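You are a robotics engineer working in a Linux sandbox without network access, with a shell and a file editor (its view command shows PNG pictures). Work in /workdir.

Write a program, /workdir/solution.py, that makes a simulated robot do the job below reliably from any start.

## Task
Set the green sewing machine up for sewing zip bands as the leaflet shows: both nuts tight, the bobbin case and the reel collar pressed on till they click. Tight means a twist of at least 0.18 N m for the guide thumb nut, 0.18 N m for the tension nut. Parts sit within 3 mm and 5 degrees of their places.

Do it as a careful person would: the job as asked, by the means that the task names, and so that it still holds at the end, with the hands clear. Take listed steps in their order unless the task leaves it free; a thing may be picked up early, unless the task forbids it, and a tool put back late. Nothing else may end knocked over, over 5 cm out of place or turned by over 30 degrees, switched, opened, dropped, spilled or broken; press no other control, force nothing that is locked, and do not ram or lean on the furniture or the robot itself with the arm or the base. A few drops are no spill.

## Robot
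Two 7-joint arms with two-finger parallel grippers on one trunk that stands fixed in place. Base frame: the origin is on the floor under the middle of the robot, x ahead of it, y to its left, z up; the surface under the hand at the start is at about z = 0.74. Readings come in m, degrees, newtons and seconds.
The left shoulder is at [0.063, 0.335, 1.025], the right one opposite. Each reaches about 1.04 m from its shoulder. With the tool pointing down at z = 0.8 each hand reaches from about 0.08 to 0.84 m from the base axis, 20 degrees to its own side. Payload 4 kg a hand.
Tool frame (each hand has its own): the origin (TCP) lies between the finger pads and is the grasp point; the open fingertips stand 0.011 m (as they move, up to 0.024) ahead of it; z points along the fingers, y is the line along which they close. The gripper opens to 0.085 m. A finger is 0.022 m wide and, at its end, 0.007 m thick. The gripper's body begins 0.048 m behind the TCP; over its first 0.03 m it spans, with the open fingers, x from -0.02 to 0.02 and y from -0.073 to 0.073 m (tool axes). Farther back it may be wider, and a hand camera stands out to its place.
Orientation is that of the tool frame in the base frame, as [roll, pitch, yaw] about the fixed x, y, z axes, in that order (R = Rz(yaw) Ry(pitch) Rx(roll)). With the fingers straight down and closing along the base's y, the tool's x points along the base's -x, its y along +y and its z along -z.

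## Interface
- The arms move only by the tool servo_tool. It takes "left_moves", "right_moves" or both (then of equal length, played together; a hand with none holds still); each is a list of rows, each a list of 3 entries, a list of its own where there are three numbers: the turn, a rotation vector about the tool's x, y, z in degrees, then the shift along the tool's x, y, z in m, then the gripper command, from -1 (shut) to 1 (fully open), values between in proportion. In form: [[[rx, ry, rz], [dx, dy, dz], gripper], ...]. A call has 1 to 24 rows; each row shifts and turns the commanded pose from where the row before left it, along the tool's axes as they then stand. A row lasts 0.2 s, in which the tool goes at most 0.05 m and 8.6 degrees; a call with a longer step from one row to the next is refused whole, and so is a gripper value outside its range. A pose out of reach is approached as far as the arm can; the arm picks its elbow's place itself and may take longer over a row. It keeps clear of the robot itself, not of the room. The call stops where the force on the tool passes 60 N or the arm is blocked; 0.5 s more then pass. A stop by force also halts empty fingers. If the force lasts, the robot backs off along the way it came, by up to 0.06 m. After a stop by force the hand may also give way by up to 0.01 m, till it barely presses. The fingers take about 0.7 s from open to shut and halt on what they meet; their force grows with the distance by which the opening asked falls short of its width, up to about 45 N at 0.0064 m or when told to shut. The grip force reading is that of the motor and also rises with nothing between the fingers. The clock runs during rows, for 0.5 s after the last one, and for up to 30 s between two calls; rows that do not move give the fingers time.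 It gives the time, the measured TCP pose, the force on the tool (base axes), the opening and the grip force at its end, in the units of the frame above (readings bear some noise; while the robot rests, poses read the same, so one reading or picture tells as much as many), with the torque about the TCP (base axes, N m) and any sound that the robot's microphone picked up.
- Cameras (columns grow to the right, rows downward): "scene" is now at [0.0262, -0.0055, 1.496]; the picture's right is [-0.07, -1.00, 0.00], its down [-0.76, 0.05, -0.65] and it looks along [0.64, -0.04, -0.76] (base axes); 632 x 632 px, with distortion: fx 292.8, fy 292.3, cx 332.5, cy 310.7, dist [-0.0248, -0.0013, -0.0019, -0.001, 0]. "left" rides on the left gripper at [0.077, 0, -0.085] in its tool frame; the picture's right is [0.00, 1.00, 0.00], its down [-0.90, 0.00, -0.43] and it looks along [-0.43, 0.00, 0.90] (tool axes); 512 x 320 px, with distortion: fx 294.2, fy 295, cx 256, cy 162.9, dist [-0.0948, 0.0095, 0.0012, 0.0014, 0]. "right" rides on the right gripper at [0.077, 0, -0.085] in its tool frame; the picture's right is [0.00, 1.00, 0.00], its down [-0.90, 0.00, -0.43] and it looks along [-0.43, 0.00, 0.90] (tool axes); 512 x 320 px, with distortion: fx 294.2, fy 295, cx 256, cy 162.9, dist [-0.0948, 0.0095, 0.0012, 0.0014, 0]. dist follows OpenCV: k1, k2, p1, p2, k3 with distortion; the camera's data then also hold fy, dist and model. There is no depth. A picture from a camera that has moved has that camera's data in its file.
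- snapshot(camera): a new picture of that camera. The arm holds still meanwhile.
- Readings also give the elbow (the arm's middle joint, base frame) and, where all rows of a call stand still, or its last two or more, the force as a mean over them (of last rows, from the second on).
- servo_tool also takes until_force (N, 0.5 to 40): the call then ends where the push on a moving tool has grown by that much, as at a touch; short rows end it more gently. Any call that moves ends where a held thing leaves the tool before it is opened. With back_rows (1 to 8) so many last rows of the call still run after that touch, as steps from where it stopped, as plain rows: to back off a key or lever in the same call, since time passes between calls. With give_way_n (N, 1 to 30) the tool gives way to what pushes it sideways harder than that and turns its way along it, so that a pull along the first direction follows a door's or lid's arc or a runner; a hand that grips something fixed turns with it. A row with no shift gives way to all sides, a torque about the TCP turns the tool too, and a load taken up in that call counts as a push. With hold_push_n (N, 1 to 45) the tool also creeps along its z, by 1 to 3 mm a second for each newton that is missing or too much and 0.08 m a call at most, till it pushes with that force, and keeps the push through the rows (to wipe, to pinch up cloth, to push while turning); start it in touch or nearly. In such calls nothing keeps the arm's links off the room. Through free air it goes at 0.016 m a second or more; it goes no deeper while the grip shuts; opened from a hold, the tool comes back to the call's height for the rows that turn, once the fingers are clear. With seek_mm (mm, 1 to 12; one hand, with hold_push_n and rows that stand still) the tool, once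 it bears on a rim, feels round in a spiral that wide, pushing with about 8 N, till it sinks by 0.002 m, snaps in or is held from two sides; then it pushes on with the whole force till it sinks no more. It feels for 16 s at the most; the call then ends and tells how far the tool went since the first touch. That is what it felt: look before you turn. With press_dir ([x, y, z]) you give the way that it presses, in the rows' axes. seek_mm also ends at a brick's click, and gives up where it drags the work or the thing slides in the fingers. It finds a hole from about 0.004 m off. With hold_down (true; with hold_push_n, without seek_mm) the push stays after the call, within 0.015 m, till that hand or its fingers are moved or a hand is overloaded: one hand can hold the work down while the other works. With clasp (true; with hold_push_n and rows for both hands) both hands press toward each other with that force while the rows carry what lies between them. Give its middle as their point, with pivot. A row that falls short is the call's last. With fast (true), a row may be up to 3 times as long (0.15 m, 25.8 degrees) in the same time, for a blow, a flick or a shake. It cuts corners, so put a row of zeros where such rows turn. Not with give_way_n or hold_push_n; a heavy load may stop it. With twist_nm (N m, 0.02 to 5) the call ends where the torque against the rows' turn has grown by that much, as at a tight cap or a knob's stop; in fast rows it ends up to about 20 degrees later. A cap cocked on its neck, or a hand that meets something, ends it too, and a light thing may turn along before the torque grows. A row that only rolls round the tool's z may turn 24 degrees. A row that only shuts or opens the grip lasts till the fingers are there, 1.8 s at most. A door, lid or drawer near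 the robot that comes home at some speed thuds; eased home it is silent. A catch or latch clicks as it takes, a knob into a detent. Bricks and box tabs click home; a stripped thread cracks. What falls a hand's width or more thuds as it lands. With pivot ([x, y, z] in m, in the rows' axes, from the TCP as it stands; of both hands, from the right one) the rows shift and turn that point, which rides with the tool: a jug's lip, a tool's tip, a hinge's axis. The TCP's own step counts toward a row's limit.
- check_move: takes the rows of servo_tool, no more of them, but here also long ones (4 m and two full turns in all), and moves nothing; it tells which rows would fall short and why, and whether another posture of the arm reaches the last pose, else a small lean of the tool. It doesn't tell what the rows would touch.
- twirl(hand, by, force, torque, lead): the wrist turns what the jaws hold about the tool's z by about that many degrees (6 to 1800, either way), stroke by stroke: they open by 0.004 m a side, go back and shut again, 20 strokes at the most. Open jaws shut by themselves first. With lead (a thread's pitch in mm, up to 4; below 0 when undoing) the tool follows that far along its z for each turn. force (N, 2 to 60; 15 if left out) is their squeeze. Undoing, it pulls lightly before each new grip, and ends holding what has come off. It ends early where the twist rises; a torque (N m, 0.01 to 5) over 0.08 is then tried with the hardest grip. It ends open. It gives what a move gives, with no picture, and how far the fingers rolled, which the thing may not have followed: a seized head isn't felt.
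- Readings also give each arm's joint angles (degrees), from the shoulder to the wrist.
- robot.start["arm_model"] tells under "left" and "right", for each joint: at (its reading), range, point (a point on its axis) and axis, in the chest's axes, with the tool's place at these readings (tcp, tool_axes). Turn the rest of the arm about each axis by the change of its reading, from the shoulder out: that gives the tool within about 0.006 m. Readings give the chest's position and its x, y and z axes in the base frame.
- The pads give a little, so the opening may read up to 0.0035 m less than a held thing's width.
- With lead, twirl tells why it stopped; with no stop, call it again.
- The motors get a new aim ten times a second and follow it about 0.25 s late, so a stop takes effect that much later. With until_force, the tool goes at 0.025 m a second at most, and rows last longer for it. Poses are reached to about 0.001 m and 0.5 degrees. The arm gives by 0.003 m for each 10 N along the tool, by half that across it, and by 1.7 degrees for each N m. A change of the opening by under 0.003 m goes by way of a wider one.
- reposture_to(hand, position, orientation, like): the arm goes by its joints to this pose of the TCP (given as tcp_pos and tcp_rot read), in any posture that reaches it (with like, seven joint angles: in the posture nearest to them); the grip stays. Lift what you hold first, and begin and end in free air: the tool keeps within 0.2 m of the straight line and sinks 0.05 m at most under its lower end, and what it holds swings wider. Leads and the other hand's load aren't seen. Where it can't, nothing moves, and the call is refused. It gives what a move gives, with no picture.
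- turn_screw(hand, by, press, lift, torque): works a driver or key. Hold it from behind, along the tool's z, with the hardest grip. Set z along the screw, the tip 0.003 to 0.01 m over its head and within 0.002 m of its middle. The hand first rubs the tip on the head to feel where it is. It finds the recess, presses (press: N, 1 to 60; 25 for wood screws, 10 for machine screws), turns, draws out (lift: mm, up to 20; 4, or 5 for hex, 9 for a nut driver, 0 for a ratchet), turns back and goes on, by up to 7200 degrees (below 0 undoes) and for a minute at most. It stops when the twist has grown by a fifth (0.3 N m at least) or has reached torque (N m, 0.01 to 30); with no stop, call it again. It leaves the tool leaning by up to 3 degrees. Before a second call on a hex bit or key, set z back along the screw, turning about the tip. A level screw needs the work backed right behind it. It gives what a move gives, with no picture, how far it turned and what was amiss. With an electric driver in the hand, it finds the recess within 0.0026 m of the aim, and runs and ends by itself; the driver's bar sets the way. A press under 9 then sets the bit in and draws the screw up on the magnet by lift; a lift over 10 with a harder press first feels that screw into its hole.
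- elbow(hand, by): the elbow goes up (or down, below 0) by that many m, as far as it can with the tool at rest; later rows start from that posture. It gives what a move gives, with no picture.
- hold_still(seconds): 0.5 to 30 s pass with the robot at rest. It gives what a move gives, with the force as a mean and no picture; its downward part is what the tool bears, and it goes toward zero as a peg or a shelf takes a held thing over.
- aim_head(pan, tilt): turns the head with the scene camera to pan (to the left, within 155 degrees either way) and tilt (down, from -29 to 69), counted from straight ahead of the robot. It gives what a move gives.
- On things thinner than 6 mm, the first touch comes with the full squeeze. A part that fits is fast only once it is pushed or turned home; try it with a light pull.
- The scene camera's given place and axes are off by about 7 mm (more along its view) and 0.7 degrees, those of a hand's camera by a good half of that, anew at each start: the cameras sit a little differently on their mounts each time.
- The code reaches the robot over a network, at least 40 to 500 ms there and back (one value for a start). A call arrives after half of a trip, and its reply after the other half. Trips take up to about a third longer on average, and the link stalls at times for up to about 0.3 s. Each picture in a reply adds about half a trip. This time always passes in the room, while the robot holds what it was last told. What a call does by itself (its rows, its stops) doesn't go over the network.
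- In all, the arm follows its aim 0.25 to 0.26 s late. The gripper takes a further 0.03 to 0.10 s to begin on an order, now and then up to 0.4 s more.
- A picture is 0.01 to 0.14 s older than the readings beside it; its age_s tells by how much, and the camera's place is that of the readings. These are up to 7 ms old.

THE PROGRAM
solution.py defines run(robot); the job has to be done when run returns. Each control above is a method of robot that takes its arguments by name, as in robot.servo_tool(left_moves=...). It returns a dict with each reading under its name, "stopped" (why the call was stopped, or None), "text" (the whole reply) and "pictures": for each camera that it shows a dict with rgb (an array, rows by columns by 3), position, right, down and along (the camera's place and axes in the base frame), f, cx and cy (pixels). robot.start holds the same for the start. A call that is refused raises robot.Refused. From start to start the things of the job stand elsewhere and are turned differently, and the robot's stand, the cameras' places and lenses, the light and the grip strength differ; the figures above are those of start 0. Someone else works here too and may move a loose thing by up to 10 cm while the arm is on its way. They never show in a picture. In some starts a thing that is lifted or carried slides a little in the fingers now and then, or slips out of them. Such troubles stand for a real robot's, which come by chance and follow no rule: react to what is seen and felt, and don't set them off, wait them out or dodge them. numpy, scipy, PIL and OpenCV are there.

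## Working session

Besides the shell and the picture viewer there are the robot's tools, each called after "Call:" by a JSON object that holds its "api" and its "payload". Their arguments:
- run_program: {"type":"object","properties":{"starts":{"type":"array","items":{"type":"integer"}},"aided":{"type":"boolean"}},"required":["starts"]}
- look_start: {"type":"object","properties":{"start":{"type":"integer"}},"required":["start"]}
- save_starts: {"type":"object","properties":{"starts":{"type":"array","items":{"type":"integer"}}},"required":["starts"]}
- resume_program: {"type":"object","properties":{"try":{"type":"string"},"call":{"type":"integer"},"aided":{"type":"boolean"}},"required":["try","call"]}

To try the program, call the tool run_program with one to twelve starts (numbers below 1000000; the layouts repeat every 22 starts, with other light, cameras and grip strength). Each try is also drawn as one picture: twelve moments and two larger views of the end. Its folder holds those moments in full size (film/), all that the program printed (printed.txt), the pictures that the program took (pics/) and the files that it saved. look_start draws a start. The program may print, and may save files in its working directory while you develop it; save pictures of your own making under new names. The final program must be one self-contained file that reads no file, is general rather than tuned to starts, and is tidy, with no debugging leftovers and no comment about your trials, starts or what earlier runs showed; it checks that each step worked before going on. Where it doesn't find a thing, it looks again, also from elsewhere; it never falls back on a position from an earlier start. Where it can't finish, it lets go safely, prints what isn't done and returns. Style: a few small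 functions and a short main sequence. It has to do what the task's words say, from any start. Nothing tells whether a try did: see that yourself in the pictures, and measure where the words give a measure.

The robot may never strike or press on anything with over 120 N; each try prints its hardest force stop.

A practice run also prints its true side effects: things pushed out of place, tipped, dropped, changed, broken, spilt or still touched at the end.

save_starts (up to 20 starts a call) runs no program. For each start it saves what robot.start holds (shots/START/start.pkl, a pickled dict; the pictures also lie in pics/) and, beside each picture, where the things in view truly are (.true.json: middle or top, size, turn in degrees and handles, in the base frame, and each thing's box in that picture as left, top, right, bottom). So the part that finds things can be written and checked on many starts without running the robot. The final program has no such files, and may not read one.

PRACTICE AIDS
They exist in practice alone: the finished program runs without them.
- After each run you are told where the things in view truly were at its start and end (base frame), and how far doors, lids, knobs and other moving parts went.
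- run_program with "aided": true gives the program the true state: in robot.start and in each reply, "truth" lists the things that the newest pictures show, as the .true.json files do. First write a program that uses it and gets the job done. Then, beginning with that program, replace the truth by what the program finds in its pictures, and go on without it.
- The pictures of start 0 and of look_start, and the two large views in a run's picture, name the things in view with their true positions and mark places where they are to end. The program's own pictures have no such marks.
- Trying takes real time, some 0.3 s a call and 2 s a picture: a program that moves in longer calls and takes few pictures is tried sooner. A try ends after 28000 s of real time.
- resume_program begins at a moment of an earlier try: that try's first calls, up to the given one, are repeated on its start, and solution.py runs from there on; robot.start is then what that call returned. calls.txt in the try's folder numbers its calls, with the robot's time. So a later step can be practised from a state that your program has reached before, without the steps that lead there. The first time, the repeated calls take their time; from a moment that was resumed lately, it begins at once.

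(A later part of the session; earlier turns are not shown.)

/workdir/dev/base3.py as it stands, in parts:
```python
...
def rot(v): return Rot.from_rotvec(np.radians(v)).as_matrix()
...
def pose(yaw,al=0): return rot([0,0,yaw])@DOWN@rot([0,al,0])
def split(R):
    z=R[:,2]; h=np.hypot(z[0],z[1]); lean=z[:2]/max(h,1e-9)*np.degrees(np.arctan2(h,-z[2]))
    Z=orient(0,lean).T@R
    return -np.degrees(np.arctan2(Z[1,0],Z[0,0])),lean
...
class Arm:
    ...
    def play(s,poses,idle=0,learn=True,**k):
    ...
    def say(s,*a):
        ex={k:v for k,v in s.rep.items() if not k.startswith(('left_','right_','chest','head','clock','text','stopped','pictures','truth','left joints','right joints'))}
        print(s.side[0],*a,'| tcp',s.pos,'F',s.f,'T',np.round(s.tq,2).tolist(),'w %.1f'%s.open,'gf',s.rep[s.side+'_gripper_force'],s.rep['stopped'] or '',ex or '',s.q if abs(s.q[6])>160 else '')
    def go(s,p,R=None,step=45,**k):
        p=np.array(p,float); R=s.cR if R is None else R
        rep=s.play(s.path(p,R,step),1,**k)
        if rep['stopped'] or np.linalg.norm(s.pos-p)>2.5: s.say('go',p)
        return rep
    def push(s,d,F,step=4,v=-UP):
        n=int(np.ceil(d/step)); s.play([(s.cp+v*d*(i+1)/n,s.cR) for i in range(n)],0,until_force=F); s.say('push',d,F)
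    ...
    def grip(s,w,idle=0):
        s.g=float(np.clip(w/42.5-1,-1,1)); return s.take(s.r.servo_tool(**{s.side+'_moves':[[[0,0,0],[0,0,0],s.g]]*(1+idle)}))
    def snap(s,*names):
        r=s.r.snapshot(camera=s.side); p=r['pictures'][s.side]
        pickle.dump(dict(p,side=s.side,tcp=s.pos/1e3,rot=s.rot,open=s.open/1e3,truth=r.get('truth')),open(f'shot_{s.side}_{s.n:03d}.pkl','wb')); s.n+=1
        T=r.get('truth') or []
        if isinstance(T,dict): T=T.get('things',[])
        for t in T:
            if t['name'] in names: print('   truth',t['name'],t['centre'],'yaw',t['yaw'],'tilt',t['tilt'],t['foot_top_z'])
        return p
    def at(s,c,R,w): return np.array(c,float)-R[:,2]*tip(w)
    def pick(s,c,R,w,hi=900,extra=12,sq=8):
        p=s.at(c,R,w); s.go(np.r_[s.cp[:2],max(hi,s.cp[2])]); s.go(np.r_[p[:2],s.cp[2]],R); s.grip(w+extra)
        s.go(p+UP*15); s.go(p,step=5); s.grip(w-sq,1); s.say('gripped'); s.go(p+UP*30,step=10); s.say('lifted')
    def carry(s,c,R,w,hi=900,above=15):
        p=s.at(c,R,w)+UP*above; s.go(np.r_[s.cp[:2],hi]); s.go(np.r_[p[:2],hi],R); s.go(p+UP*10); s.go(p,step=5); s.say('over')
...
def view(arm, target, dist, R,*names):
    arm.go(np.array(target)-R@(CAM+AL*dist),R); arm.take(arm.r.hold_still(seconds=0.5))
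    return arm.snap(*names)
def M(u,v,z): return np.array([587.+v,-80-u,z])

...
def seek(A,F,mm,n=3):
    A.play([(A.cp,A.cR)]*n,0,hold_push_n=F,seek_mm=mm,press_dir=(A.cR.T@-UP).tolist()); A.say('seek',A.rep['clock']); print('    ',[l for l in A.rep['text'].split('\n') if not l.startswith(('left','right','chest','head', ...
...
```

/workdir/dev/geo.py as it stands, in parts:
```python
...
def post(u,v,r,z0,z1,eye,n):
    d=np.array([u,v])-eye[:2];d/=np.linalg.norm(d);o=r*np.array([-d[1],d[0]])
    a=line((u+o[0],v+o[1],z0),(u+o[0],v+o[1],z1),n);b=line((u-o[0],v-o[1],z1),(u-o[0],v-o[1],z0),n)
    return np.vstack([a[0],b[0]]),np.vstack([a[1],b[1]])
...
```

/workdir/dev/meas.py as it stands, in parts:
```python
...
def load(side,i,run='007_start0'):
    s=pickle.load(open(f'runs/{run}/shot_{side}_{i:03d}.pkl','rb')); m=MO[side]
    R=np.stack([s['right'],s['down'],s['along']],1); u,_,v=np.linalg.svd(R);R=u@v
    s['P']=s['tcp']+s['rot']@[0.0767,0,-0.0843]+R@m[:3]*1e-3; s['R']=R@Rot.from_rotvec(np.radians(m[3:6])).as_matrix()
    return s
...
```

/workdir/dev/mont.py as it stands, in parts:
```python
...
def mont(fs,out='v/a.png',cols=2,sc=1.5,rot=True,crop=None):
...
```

```bash
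cd /workdir; cut -c1-260 runs/023_start0/printed.txt | head -32; tail -1 runs/023_start0/calls.txt
```

```text
r gripped | tcp [ 784.2 -472.8  829.2] F [-0.5 -0.4  0.1] T [-0.04, 0.0, -0.06] w 39.0 gf 40.7   
r lifted | tcp [ 782.2 -472.4  859. ] F [ 0.4  0.1 -0.3] T [0.01, 0.04, 0.0] w 39.0 gf 41.1   
   truth small thread cone [0.789, -0.472, 0.821] yaw 84.0 tilt 0 [0.77, 0.872]
r over | tcp [ 608.3 -312.1  921. ] F [-0.1 -0.7 -1. ] T [0.04, -0.01, -0.03] w 39.0 gf 40.1   
   truth small thread cone [0.608, -0.305, 0.883] yaw 174.0 tilt 0 [0.831, 0.934]
r push 85 3 | tcp [ 607.4 -311.3  872.1] F [0.  0.9 0.5] T [0.06, 0.03, -0.07] w 39.0 gf 41.1 stopped in row 12 (right hand): the force on the tool changed by as much as was asked; the commanded pose now lies on the row's line, as far along as the tool got  
   truth small thread cone [0.607, -0.303, 0.834] yaw 174.0 tilt 2 [0.782, 0.886]
r seek 865.7 | tcp [ 605.7 -308.8  849.6] F [-0.1  0.   1.3] T [-0.01, 0.03, 0.02] w 39.0 gf 40.0 stopped in row 3 (right hand): it sank and bears again, or is held from two sides; the commanded pose is now the measured one {'the right tool went since the firs
     ['the right tool went since the first touch: [-0.0022, 0.0018, 0.0001]', 'stopped in row 3 (right hand): it sank and bears again, or is held from two sides; the commanded pose is now the measured one']
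r relax [ 0.1 -0.4  0.3] | tcp [ 605.6 -308.5  849.6] F [ 0.6 -0.5 -0.3] T [-0.02, -0.02, 0.0] w 39.0 gf 40.6   
   truth small thread cone [0.606, -0.302, 0.811] yaw 173.0 tilt 1 [0.76, 0.863]
   truth small thread cone [0.607, -0.302, 0.811] yaw 173.0 tilt 0 [0.76, 0.862]
l gripped | tcp [517.7 368.7 769.2] F [-0.4 -0.8  0. ] T [0.0, 0.0, -0.01] w 13.2 gf 26.5   
l lifted | tcp [516.7 368.9 800.5] F [-0.6 -0.5  0.6] T [0.0, 0.0, -0.03] w 13.2 gf 26.7   
   truth tension spring [0.523, 0.368, 0.78] yaw 91.0 tilt 0 [0.771, 0.789]
l over | tcp [ 599.2  -81.2 1028. ] F [ 0.2 -0.1  0. ] T [0.02, 0.01, -0.02] w 13.2 gf 26.9   
   truth tension spring [0.604, -0.085, 1.008] yaw 61.0 tilt 0 [0.999, 1.017]
l push 60 3 | tcp [ 598.9  -80.9 1006.3] F [-0.7  0.6  0.3] T [0.03, -0.01, 0.02] w 13.2 gf 26.9 stopped in row 8 (left hand): the force on the tool changed by as much as was asked; the commanded pose now lies on the row's line, as far along as the tool got  
   truth tension spring [0.604, -0.085, 0.986] yaw 61.0 tilt 0 [0.977, 0.995]
l seek 914.7 | tcp [596.3 -80.8 993.3] F [0.3 0.2 1.7] T [-0.02, 0.02, 0.01] w 13.2 gf 44.6 stopped in row 3 (left hand): it sank and bears again, or is held from two sides; the commanded pose is now the measured one {'the left tool went since the first touch'
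     ['the left tool went since the first touch: [-0.0026, -0.0002, -0.0008]', 'stopped in row 3 (left hand): it sank and bears again, or is held from two sides; the commanded pose is now the measured one']
l relax [0.4 0.  0.3] | tcp [596.  -81.  993.3] F [ 0.9  0.5 -0.6] T [0.01, 0.02, 0.02] w 13.2 gf 45.1   
   truth tension spring [0.601, -0.085, 0.974] yaw 62.0 tilt 0 [0.965, 0.983]
   truth tension spring [0.601, -0.085, 0.974] yaw 62.0 tilt 0 [0.965, 0.983]
l gripped | tcp [446.9  89.8 769.5] F [ 0.1 -0.6  0.4] T [0.0, 0.05, 0.01] w 27.2 gf 44.1   
l lifted | tcp [448.3  90.5 798.9] F [ 0.1  0.4 -0.5] T [0.0, 0.01, 0.01] w 27.2 gf 44.2   
   truth tension nut [0.454, 0.086, 0.777] yaw 75.0 tilt 0 [0.769, 0.785]
l over | tcp [ 597.2  -84.  1025.9] F [ 0.  -0.2  0.9] T [-0.03, 0.0, -0.03] w 27.2 gf 44.2   
   truth tension nut [0.603, -0.089, 1.004] yaw 75.0 tilt 0 [0.996, 1.012]
l push 60 3 | tcp [ 596.9  -84.1 1024.1] F [-0.1 -0.8  0.6] T [-0.01, 0.02, 0.0] w 27.2 gf 44.2 stopped in row 4 (left hand): the force on the tool changed by as much as was asked; the commanded pose now lies on the row's line, as far along as the tool got  
   truth tension nut [0.603, -0.089, 1.002] yaw 75.0 tilt 0 [0.994, 1.011]
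l seek 959.4 | tcp [ 596.2  -79.9 1018.1] F [-0.9 -0.8 -0.4] T [-0.01, -0.02, 0.03] w 27.2 gf 44.6 stopped in row 3 (left hand): it sank and bears again, or is held from two sides; the commanded pose is now the measured one {'the left tool went since the first
558 971.6 s servo_tool
```

```bash
cd /workdir
cat dev/base3.py > solution.py; cat >> solution.py <<'EOF'
def roll(A,deg,step=23,**k):
    n=int(np.ceil(abs(deg)/step))
    return A.play([(A.cp,A.cR@rot([0,0,deg*i/n])) for i in range(1,n+1)],0,learn=False,**k)
def run(robot):
    L,A=Arm(robot,'left'),Arm(robot,'right')
    n='tension nut'
    A.go([550,-150,1060],pose(300,0)); A.grip(38); A.go(A.at(M(5.4,14.6,1020),A.cR,28)); A.go(A.at(M(5.4,14.6,990),A.cR,28)); A.go(A.cp); A.snap(n)
    for k in range(16):
        A.grip(24,1); r=roll(A,230,twist_nm=0.12); A.say('turn',k,A.q[6],A.rep['clock']); A.grip(36); A.snap(n)
        if r['stopped']: break
        roll(A,-230)
    A.go(A.cp,pose(200,0)); A.grip(18,1)
    for k in range(3):
        roll(A,40,step=3,twist_nm=0.3); A.say('tight',split(A.rot)[0]); A.snap(n)
    A.grip(40); A.go(A.cp+UP*40); A.go([350,-450,1100],pose(-90))
    n='zip reel'
    L.go([600,200,950],pose(160,15)); view(L,[730,63,770],150,pose(160,25),n)
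    L.pick([730,63,755],pose(180,15),56,hi=900); L.snap(n)
    L.carry(M(-222,-35,800+15),pose(90,15),56,hi=880,above=4); L.snap(n)
    L.push(60,3,step=4); L.snap(n); seek(L,8,4); L.snap(n); L.grip(68); L.go(L.cp+UP*70); L.snap(n)
    n='reel collar'
    view(L,[546,220,760],140,pose(150,0),n)
    L.pick([546,220,753],pose(60,0),28,hi=880); L.snap(n)
    L.carry(M(-222,-35,800+5),pose(90,0),28,hi=880,above=4); L.snap(n)
    for F in (3,6,10,20): L.push(25,F,step=2); L.snap(n)
    L.grip(40); L.go(L.cp+UP*70); L.snap(n); L.go([350,450,1100],pose(90))
EOF
```

```text
(no output)
```

Call:
{"api": "resume_program", "payload": {"try": "023_start0", "call": 558, "aided": true}}

```text
start 0: the program ran to its end; ended at 1202 s after 118 calls; force stops 0; side effects: none; picture: runs/024_start0/film.png
truly, at the start (base frame, m): large bobbin middle [0.466, 0.312, 0.761], turned -93.0 degrees; bay cover plate middle [0.629, 0.423, 0.747], turned -84.0 degrees; zip guide middle [0.826, -0.108, 0.747], turned -148.0 degrees; tension disc middle [0.512, -0.429, 0.759], turned -104.0 degrees; tension disc middle [0.496, -0.495, 0.759], turned -104.0 degrees; tension spring middle [0.524, 0.368, 0.749], turned 91.0 degrees; cone dish middle [0.647, -0.468, 0.761], turned -104.0 degrees; small thread cone middle [0.791, -0.473, 0.791], turned 84.0 degrees; zip reel middle [0.73, 0.063, 0.755], turned -177.0 degrees; bobbin case middle [0.472, 0.14, 0.746], turned -14.0 degrees; guide thumb nut middle [0.527, -0.29, 0.758], turned 103.0 degrees; tension nut middle [0.453, 0.086, 0.748], turned 75.0 degrees; reel collar middle [0.546, 0.22, 0.754], turned -20.0 degrees
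truly, at the end (base frame, m): bay cover plate middle [0.592, 0.048, 0.78], turned -90.0 degrees; zip guide middle [0.528, -0.046, 0.783], turned -90.0 degrees; tension disc middle [0.602, -0.086, 0.961], turned -180.0 degrees; cone dish middle [0.606, -0.302, 0.761], turned -115.0 degrees; small thread cone middle [0.607, -0.302, 0.811], turned 173.0 degrees; zip reel middle [0.552, 0.143, 0.769], turned 93.0 degrees; guide thumb nut middle [0.527, -0.084, 0.789], turned -16.0 degrees; tension nut middle [0.602, -0.085, 0.991], turned 47.0 degrees; reel collar middle [0.552, 0.142, 0.791], turned 13.0 degrees; parts block middle [0.572, -0.48, 0.748], turned -104.0 degrees; scrap tray middle [0.567, 0.57, 0.752], turned -90.0 degrees; parts block middle [0.54, 0.272, 0.748], turned -93.0 degrees
l got  
   truth zip reel [0.553, 0.143, 0.769] yaw 93.0 tilt 0 [0.754, 0.784]
l seek 1153.4 | tcp [551.4 148.8 788.7] F [  0.1 -11.8   7.7] T [-0.04, 0.22, 0.05] w 55.7 gf 44.2  {'the left tool went since the first touch': [-0.0014, 0.0008, 0.0]} 
     ['the left tool went since the first touch: [-0.0014, 0.0008, 0.0]']
   truth zip reel [0.551, 0.143, 0.769] yaw 93.0 tilt 0 [0.754, 0.784]
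l go [551.4 148.8 858.7] | tcp [549.9 156.8 852.9] F [-0.4  0.  -1.1] T [0.06, 0.0, -0.02] w 69.2 gf 0.0   
   truth zip reel [0.552, 0.143, 0.769] yaw 93.0 tilt 0 [0.754, 0.784]
   truth reel collar [0.546, 0.22, 0.754] yaw -20.0 tilt 0 [0.748, 0.761]
l gripped | tcp [546.4 219.6 779.4] F [-0.4  0.3  6.3] T [0.07, 0.07, -0.03] w 27.1 gf 43.7   
l lifted | tcp [546.2 219.7 806.6] F [ 0.1  0.1 -0.1] T [0.02, -0.02, 0.01] w 27.1 gf 43.8   
   truth reel collar [0.546, 0.219, 0.782] yaw -18.0 tilt 1 [0.775, 0.788]
l over | tcp [552.1 141.9 832.3] F [ 0.1 -0.5 -0.8] T [-0.01, -0.01, 0.01] w 27.1 gf 43.4   
   truth reel collar [0.552, 0.142, 0.808] yaw 12.0 tilt 1 [0.801, 0.814]
l push 25 3 | tcp [551.8 142.4 816.2] F [ 1.   0.1 -0.4] T [0.06, -0.12, -0.03] w 27.1 gf 43.4 stopped in row 11 (left hand): the force on the tool changed by as much as was asked; the commanded pose now lies on the row's line, as far along as the tool got {'heard': 'snap'} 
   truth reel collar [0.552, 0.142, 0.791] yaw 12.0 tilt 0 [0.785, 0.798]
l push 25 6 | tcp [551.8 142.3 816.2] F [-0.3  0.2  0.6] T [0.06, -0.22, -0.04] w 27.1 gf 43.5 stopped in row 4 (left hand): the force on the tool changed by as much as was asked; the commanded pose now lies on the row's line, as far along as the tool got  
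   truth reel collar [0.552, 0.142, 0.791] yaw 12.0 tilt 0 [0.785, 0.798]
l push 25 10 | tcp [551.9 142.4 816.1] F [-0.5  0.1  0.6] T [0.03, -0.21, -0.01] w 27.1 gf 42.8 stopped in row 4 (left hand): the force on the tool changed by as much as was asked; the commanded pose now lies on the row's line, as far along as the tool got  
   truth reel collar [0.552, 0.142, 0.791] yaw 12.0 tilt 0 [0.785, 0.798]
l push 25 20 | tcp [551.9 142.3 815.9] F [-0.8  0.3  0.5] T [0.01, -0.06, -0.02] w 27.1 gf 42.5 stopped in row 8 (left hand): the force on the tool changed by as much as was asked; the commanded pose now lies on the row's line, as far along as the tool got  
   truth reel collar [0.552, 0.142, 0.791] yaw 13.0 tilt 0 [0.785, 0.798]
   truth reel collar [0.552, 0.142, 0.791] yaw 13.0 tilt 0 [0.785, 0.798]
```

```bash
cd /workdir; cut -c1-150 runs/024_start0/printed.txt | head -42; grep -n heard runs/024_start0/printed.txt | cut -c1-30,200-300;  python -c "
from dev.mont import *
fs=sorted(glob.glob('runs/024_start0/pics/*_left.png'))
print(len(fs))
mont([fs[i] for i in (0,1,2,5,6,7,8,-1)],'v/a.png',cols=4,sc=1.2,crop=(86,30,426,320))"
```

```text
   truth tension nut [0.602, -0.085, 0.997] yaw 74.0 tilt 0 [0.989, 1.005]
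r turn 0 -117.5 987.4 | tcp [ 602.3  -84.3 1012.6] F [-2.5  0.9 -1.5] T [0.03, -0.11, -0.07] w 26.8 gf 15.2   
   truth tension nut [0.602, -0.085, 0.996] yaw -156.0 tilt 0 [0.988, 1.004]
r turn 1 -114.7 998.1 | tcp [ 602.   -84.3 1012.8] F [ 1.9  2.4 -0.7] T [0.11, -0.03, -0.02] w 27.6 gf 20.0   
   truth tension nut [0.602, -0.085, 0.996] yaw -26.0 tilt 0 [0.988, 1.004]
r turn 2 -113.9 1008.6 | tcp [ 602.7  -83.5 1013.2] F [0.4 2.8 1.1] T [0.07, -0.03, 0.04] w 28.2 gf 21.0   
   truth tension nut [0.602, -0.085, 0.995] yaw 105.0 tilt 0 [0.987, 1.003]
r turn 3 -116.8 1019.5 | tcp [ 602.6  -83.7 1013.5] F [1.1 2.1 0. ] T [0.15, 0.0, -0.01] w 27.2 gf 17.4   
   truth tension nut [0.602, -0.085, 0.994] yaw -125.0 tilt 0 [0.986, 1.002]
r turn 4 -115.2 1030.3 | tcp [ 602.2  -84.1 1014.4] F [1.1 1.8 1.3] T [0.07, 0.02, -0.02] w 27.9 gf 19.8   
   truth tension nut [0.602, -0.085, 0.994] yaw 5.0 tilt 0 [0.986, 1.002]
r turn 5 -116.8 1041.0 | tcp [ 602.6  -83.6 1013. ] F [ 0.9  2.9 -0.2] T [0.11, 0.02, 0.0] w 27.5 gf 20.8   
   truth tension nut [0.602, -0.085, 0.993] yaw 136.0 tilt 0 [0.985, 1.001]
r turn 6 -114.6 1051.6 | tcp [ 602.3  -84.2 1012.9] F [0.  1.7 0.2] T [0.1, 0.0, 0.02] w 27.3 gf 16.9   
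   truth tension nut [0.602, -0.085, 0.992] yaw -94.0 tilt 0 [0.984, 1.0]
r turn 7 -113.6 1062.3 | tcp [ 602.5  -83.6 1013.3] F [3.1 4.6 1. ] T [0.05, -0.09, -0.01] w 28.1 gf 20.6   
   truth tension nut [0.602, -0.085, 0.992] yaw 35.0 tilt 0 [0.984, 1.0]
r turn 8 -114.6 1073.4 | tcp [ 602.4  -83.8 1013. ] F [1.2 2.6 0. ] T [0.13, 0.0, -0.02] w 27.4 gf 21.0   
   truth tension nut [0.602, -0.085, 0.991] yaw 167.0 tilt 0 [0.983, 0.999]
r turn 9 2.9 1082.0 | tcp [ 601.4  -85.  1013.5] F [-0.4  0.9 -0.6] T [-0.11, 0.01, -0.04] w 27.3 gf 17.2 stopped in row 6 (right hand): the torque gr
   truth tension nut [0.602, -0.085, 0.991] yaw 66.0 tilt 0 [0.983, 0.999]
r tight -175.70017453314674 | tcp [ 601.4  -84.7 1013.9] F [ 1.4  0.4 -0.1] T [-0.09, 0.06, -0.16] w 27.1 gf 44.0 stopped in row 7 (right hand): the t
   truth tension nut [0.602, -0.085, 0.991] yaw 50.0 tilt 0 [0.983, 0.999]
r tight -177.8 | tcp [ 601.4  -84.7 1013.9] F [0.7 0.8 0.5] T [-0.01, 0.08, -0.17] w 27.1 gf 44.0 stopped in row 3 (right hand): the torque grew by th
   truth tension nut [0.602, -0.085, 0.991] yaw 48.0 tilt 0 [0.983, 0.999]
r tight -179.4 | tcp [ 601.5  -84.7 1013.9] F [-1.1 -0.1  0.2] T [0.22, -0.06, -0.19] w 27.1 gf 44.6 stopped in row 3 (right hand): the torque grew by
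   truth tension nut [0.602, -0.085, 0.991] yaw 46.0 tilt 0 [0.983, 0.999]
   truth zip reel [0.73, 0.063, 0.755] yaw -177.0 tilt 0 [0.74, 0.77]
l gripped | tcp [724.8  62.8 774.6] F [0.7 0.  0.2] T [0.01, -0.02, 0.0] w 55.7 gf 43.6   
l lifted | tcp [724.6  61.9 803.4] F [ 0.7  0.2 -1.1] T [-0.01, 0.01, -0.04] w 55.7 gf 43.9   
   truth zip reel [0.73, 0.062, 0.784] yaw -177.0 tilt 0 [0.769, 0.799]
l over | tcp [551.8 147.4 838.6] F [-0.2  0.  -0.6] T [0.01, 0.01, 0.02] w 55.7 gf 43.8   
   truth zip reel [0.552, 0.142, 0.819] yaw 93.0 tilt 0 [0.804, 0.834]
l push 60 3 | tcp [552.6 147.9 788.6] F [ 0.4 -0.2  0. ] T [0.0, 0.04, -0.01] w 55.7 gf 43.9 stopped in row 14 (left hand): the force on the tool chan
   truth zip reel [0.553, 0.143, 0.769] yaw 93.0 tilt 0 [0.754, 0.784]
l seek 1153.4 | tcp [551.4 148.8 788.7] F [  0.1 -11.8   7.7] T [-0.04, 0.22, 0.05] w 55.7 gf 44.2  {'the left tool went since the first touch': [-0.0
     ['the left tool went since the first touch: [-0.0014, 0.0008, 0.0]']
   truth zip reel [0.551, 0.143, 0.769] yaw 93.0 tilt 0 [0.754, 0.784]
l go [551.4 148.8 858.7] | tcp [549.9 156.8 852.9] F [-0.4  0.  -1.1] T [0.06, 0.0, -0.02] w 69.2 gf 0.0   
   truth zip reel [0.552, 0.143, 0.769] yaw 93.0 tilt 0 [0.754, 0.784]
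   truth reel collar [0.546, 0.22, 0.754] yaw -20.0 tilt 0 [0.748, 0.761]
l gripped | tcp [546.4 219.6 779.4] F [-0.4  0.3  6.3] T [0.07, 0.07, -0.03] w 27.1 gf 43.7   
47:l push 25 3 | tcp [551.8 14ose now lies on the row's line, as far along as the tool got {'heard': 'snap'} 
14
```

View /workdir/v/a.png

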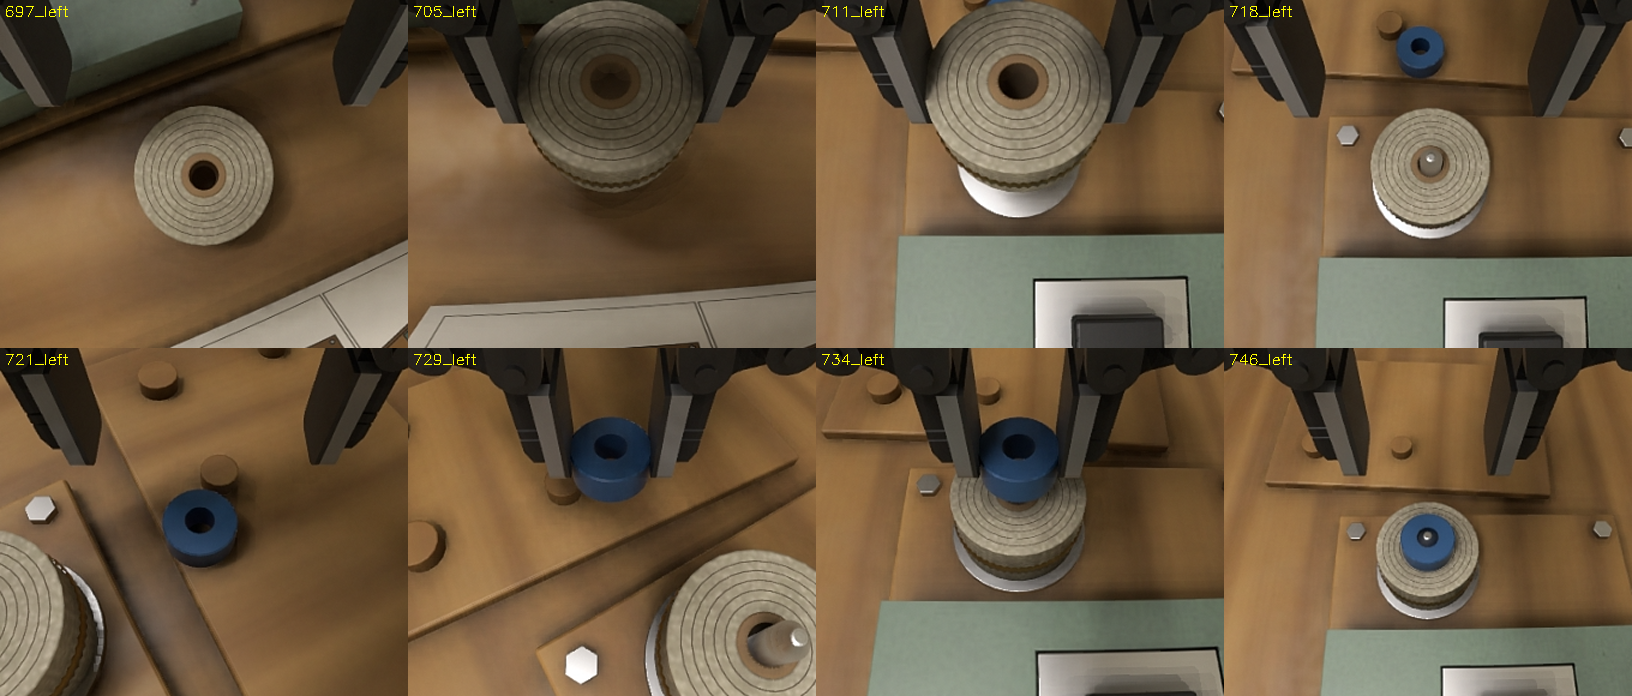

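```bash
cd /workdir
python - <<'EOF'
import json,glob,pickle,numpy as np
np.set_printoptions(suppress=True,precision=3,linewidth=170)
names=set()
for s in range(22):
    T={}
    for f in glob.glob(f'shots/{s}/pics/*.true.json'):
        for t in json.load(open(f))['things']: T.setdefault(t['name'],[]).append(t); names.add(t['name'])
    st=pickle.load(open(f'shots/{s}/start.pkl','rb'))
    g=lambda n:(T[n][0]['centre'],T[n][0]['yaw']) if n in T else None
    print(s,'bob',g('large bobbin'),'dish',g('cone dish'),'minz',min(t[0]['foot_top_z'][0] for t in T.values()),'L',np.array(st['left_tcp_pos']).round(2),'R',np.array(st['right_tcp_pos']).round(2))
print(names); print(st.keys()); print({k:v for k,v in st['pictures']['left'].items() if k!='rgb'})
print(st['arm_model']['left']['range'])
EOF
```

```text
0 bob ([0.466, 0.312, 0.761], -93.0) dish ([0.647, -0.468, 0.761], -104.0) minz 0.74 L [0.36 0.12 1.18] R [ 0.4  -0.22  1.11]
1 bob ([0.577, 0.365, 0.761], -90.0) dish ([0.717, -0.362, 0.761], -90.0) minz 0.734 L [0.34 0.17 1.17] R [ 0.36 -0.12  1.18]
2 bob ([0.577, 0.415, 0.761], -90.0) dish ([0.626, -0.353, 0.761], -98.0) minz 0.74 L [0.36 0.11 1.17] R [ 0.42 -0.18  1.16]
3 bob ([0.537, 0.36, 0.761], -93.0) dish ([0.662, -0.4, 0.761], -87.0) minz 0.74 L [0.42 0.18 1.11] R [ 0.33 -0.19  1.19]
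4 bob ([0.577, 0.365, 0.761], -90.0) dish ([0.717, -0.362, 0.761], -90.0) minz 0.74 L [0.42 0.19 1.1 ] R [ 0.43 -0.18  1.15]
5 bob ([0.502, 0.457, 0.761], -91.0) dish ([0.667, -0.342, 0.761], -79.0) minz 0.738 L [0.32 0.2  1.2 ] R [ 0.37 -0.07  1.16]
6 bob ([0.568, 0.387, 0.761], -99.0) dish ([0.666, -0.352, 0.761], -88.0) minz 0.74 L [0.43 0.17 1.14] R [ 0.42 -0.19  1.11]
7 bob ([0.554, 0.317, 0.761], -94.0) dish ([0.64, -0.433, 0.761], -93.0) minz 0.74 L [0.44 0.12 1.1 ] R [ 0.32 -0.19  1.19]
8 bob ([0.507, 0.299, 0.761], -90.0) dish ([0.588, -0.44, 0.761], -101.0) minz 0.74 L [0.45 0.1  1.11] R [ 0.33 -0.18  1.22]
9 bob ([0.491, 0.424, 0.761], -83.0) dish ([0.667, -0.312, 0.761], -90.0) minz 0.74 L [0.36 0.28 1.17] R [ 0.37 -0.07  1.16]
10 bob ([0.556, 0.308, 0.761], -93.0) dish ([0.712, -0.465, 0.761], -100.0) minz 0.74 L [0.36 0.1  1.2 ] R [ 0.32 -0.2   1.22]
11 bob ([0.577, 0.415, 0.761], -90.0) dish ([0.678, -0.339, 0.761], -70.0) minz 0.736 L [0.39 0.24 1.17] R [ 0.43 -0.16  1.11]
12 bob ([0.527, 0.415, 0.761], -90.0) dish ([0.666, -0.304, 0.761], -88.0) minz 0.74 L [0.33 0.18 1.22] R [ 0.36 -0.1   1.16]
13 bob ([0.518, 0.303, 0.761], -88.0) dish ([0.692, -0.421, 0.761], -86.0) minz 0.74 L [0.42 0.18 1.11] R [ 0.32 -0.19  1.22]
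14 bob ([0.537, 0.463, 0.761], -94.0) dish ([0.727, -0.311, 0.761], -107.0) minz 0.74 L [0.35 0.29 1.17] R [ 0.37 -0.04  1.11]
15 bob ([0.536, 0.431, 0.761], -90.0) dish ([0.68, -0.29, 0.761], -62.0) minz 0.74 L [0.37 0.27 1.14] R [ 0.45 -0.07  1.11]
16 bob ([0.54, 0.349, 0.761], -104.0) dish ([0.647, -0.47, 0.761], -99.0) minz 0.738 L [0.45 0.11 1.13] R [ 0.41 -0.2   1.11]
17 bob ([0.532, 0.369, 0.761], -88.0) dish ([0.526, -0.365, 0.761], -57.0) minz 0.74 L [0.34 0.17 1.17] R [ 0.36 -0.11  1.17]
18 bob ([0.515, 0.248, 0.761], -87.0) dish ([0.608, -0.521, 0.761], -123.0) minz 0.74 L [0.36 0.11 1.17] R [ 0.41 -0.21  1.14]
19 bob ([0.472, 0.459, 0.761], -99.0) dish ([0.608, -0.356, 0.761], -115.0) minz 0.736 L [0.35 0.14 1.17] R [ 0.42 -0.18  1.14]
20 bob ([0.523, 0.407, 0.761], -91.0) dish ([0.62, -0.314, 0.761], -91.0) minz 0.74 L [0.39 0.24 1.13] R [ 0.42 -0.18  1.11]
21 bob ([0.532, 0.407, 0.761], -88.0) dish ([0.691, -0.298, 0.761], -85.0) minz 0.737 L [0.39 0.24 1.18] R [ 0.37 -0.09  1.19]
{'parts block', 'small thread cone', 'tension disc', 'cone dish', 'zip reel', 'guide thumb nut', 'tension nut', 'zip guide', 'large bobbin', 'tension spring', 'bobbin case', 'reel collar', 'bay cover plate'}
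dict_keys(['stopped', 'text', 'clock', 'left_tcp_pos', 'left_tcp_rot', 'left_force', 'left_ft_torque', 'left_opening', 'left_gripper_force', 'left_joint angles', 'left_elbow', 'right_tcp_pos', 'right_tcp_rot', 'right_force', 'right_ft_torque', 'right_opening', 'right_gripper_force', 'right_joint angles', 'right_elbow', 'chest position', 'chest axes', 'head pan, tilt', 'pictures', 'arm_model'])
{'position': array([0.316, 0.24 , 1.267]), 'right': array([-0.   ,  1.   , -0.001]), 'down': array([0.902, 0.001, 0.431]), 'along': array([ 0.431, -0.001, -0.902]), 'f': 294.2, 'cx': 256.0, 'cy': 162.9, 'fy': 295.0, 'dist': array([-0.095,  0.009,  0.001,  0.001,  0.   ]), 'model': 'radial', 'age_s': 0.084}
[[-175.0, 175.0], [-126.0, 126.0], [-175.0, 175.0], [2.0, 145.0], [-175.0, 175.0], [-117.0, 117.0], [-175.0, 175.0]]
```

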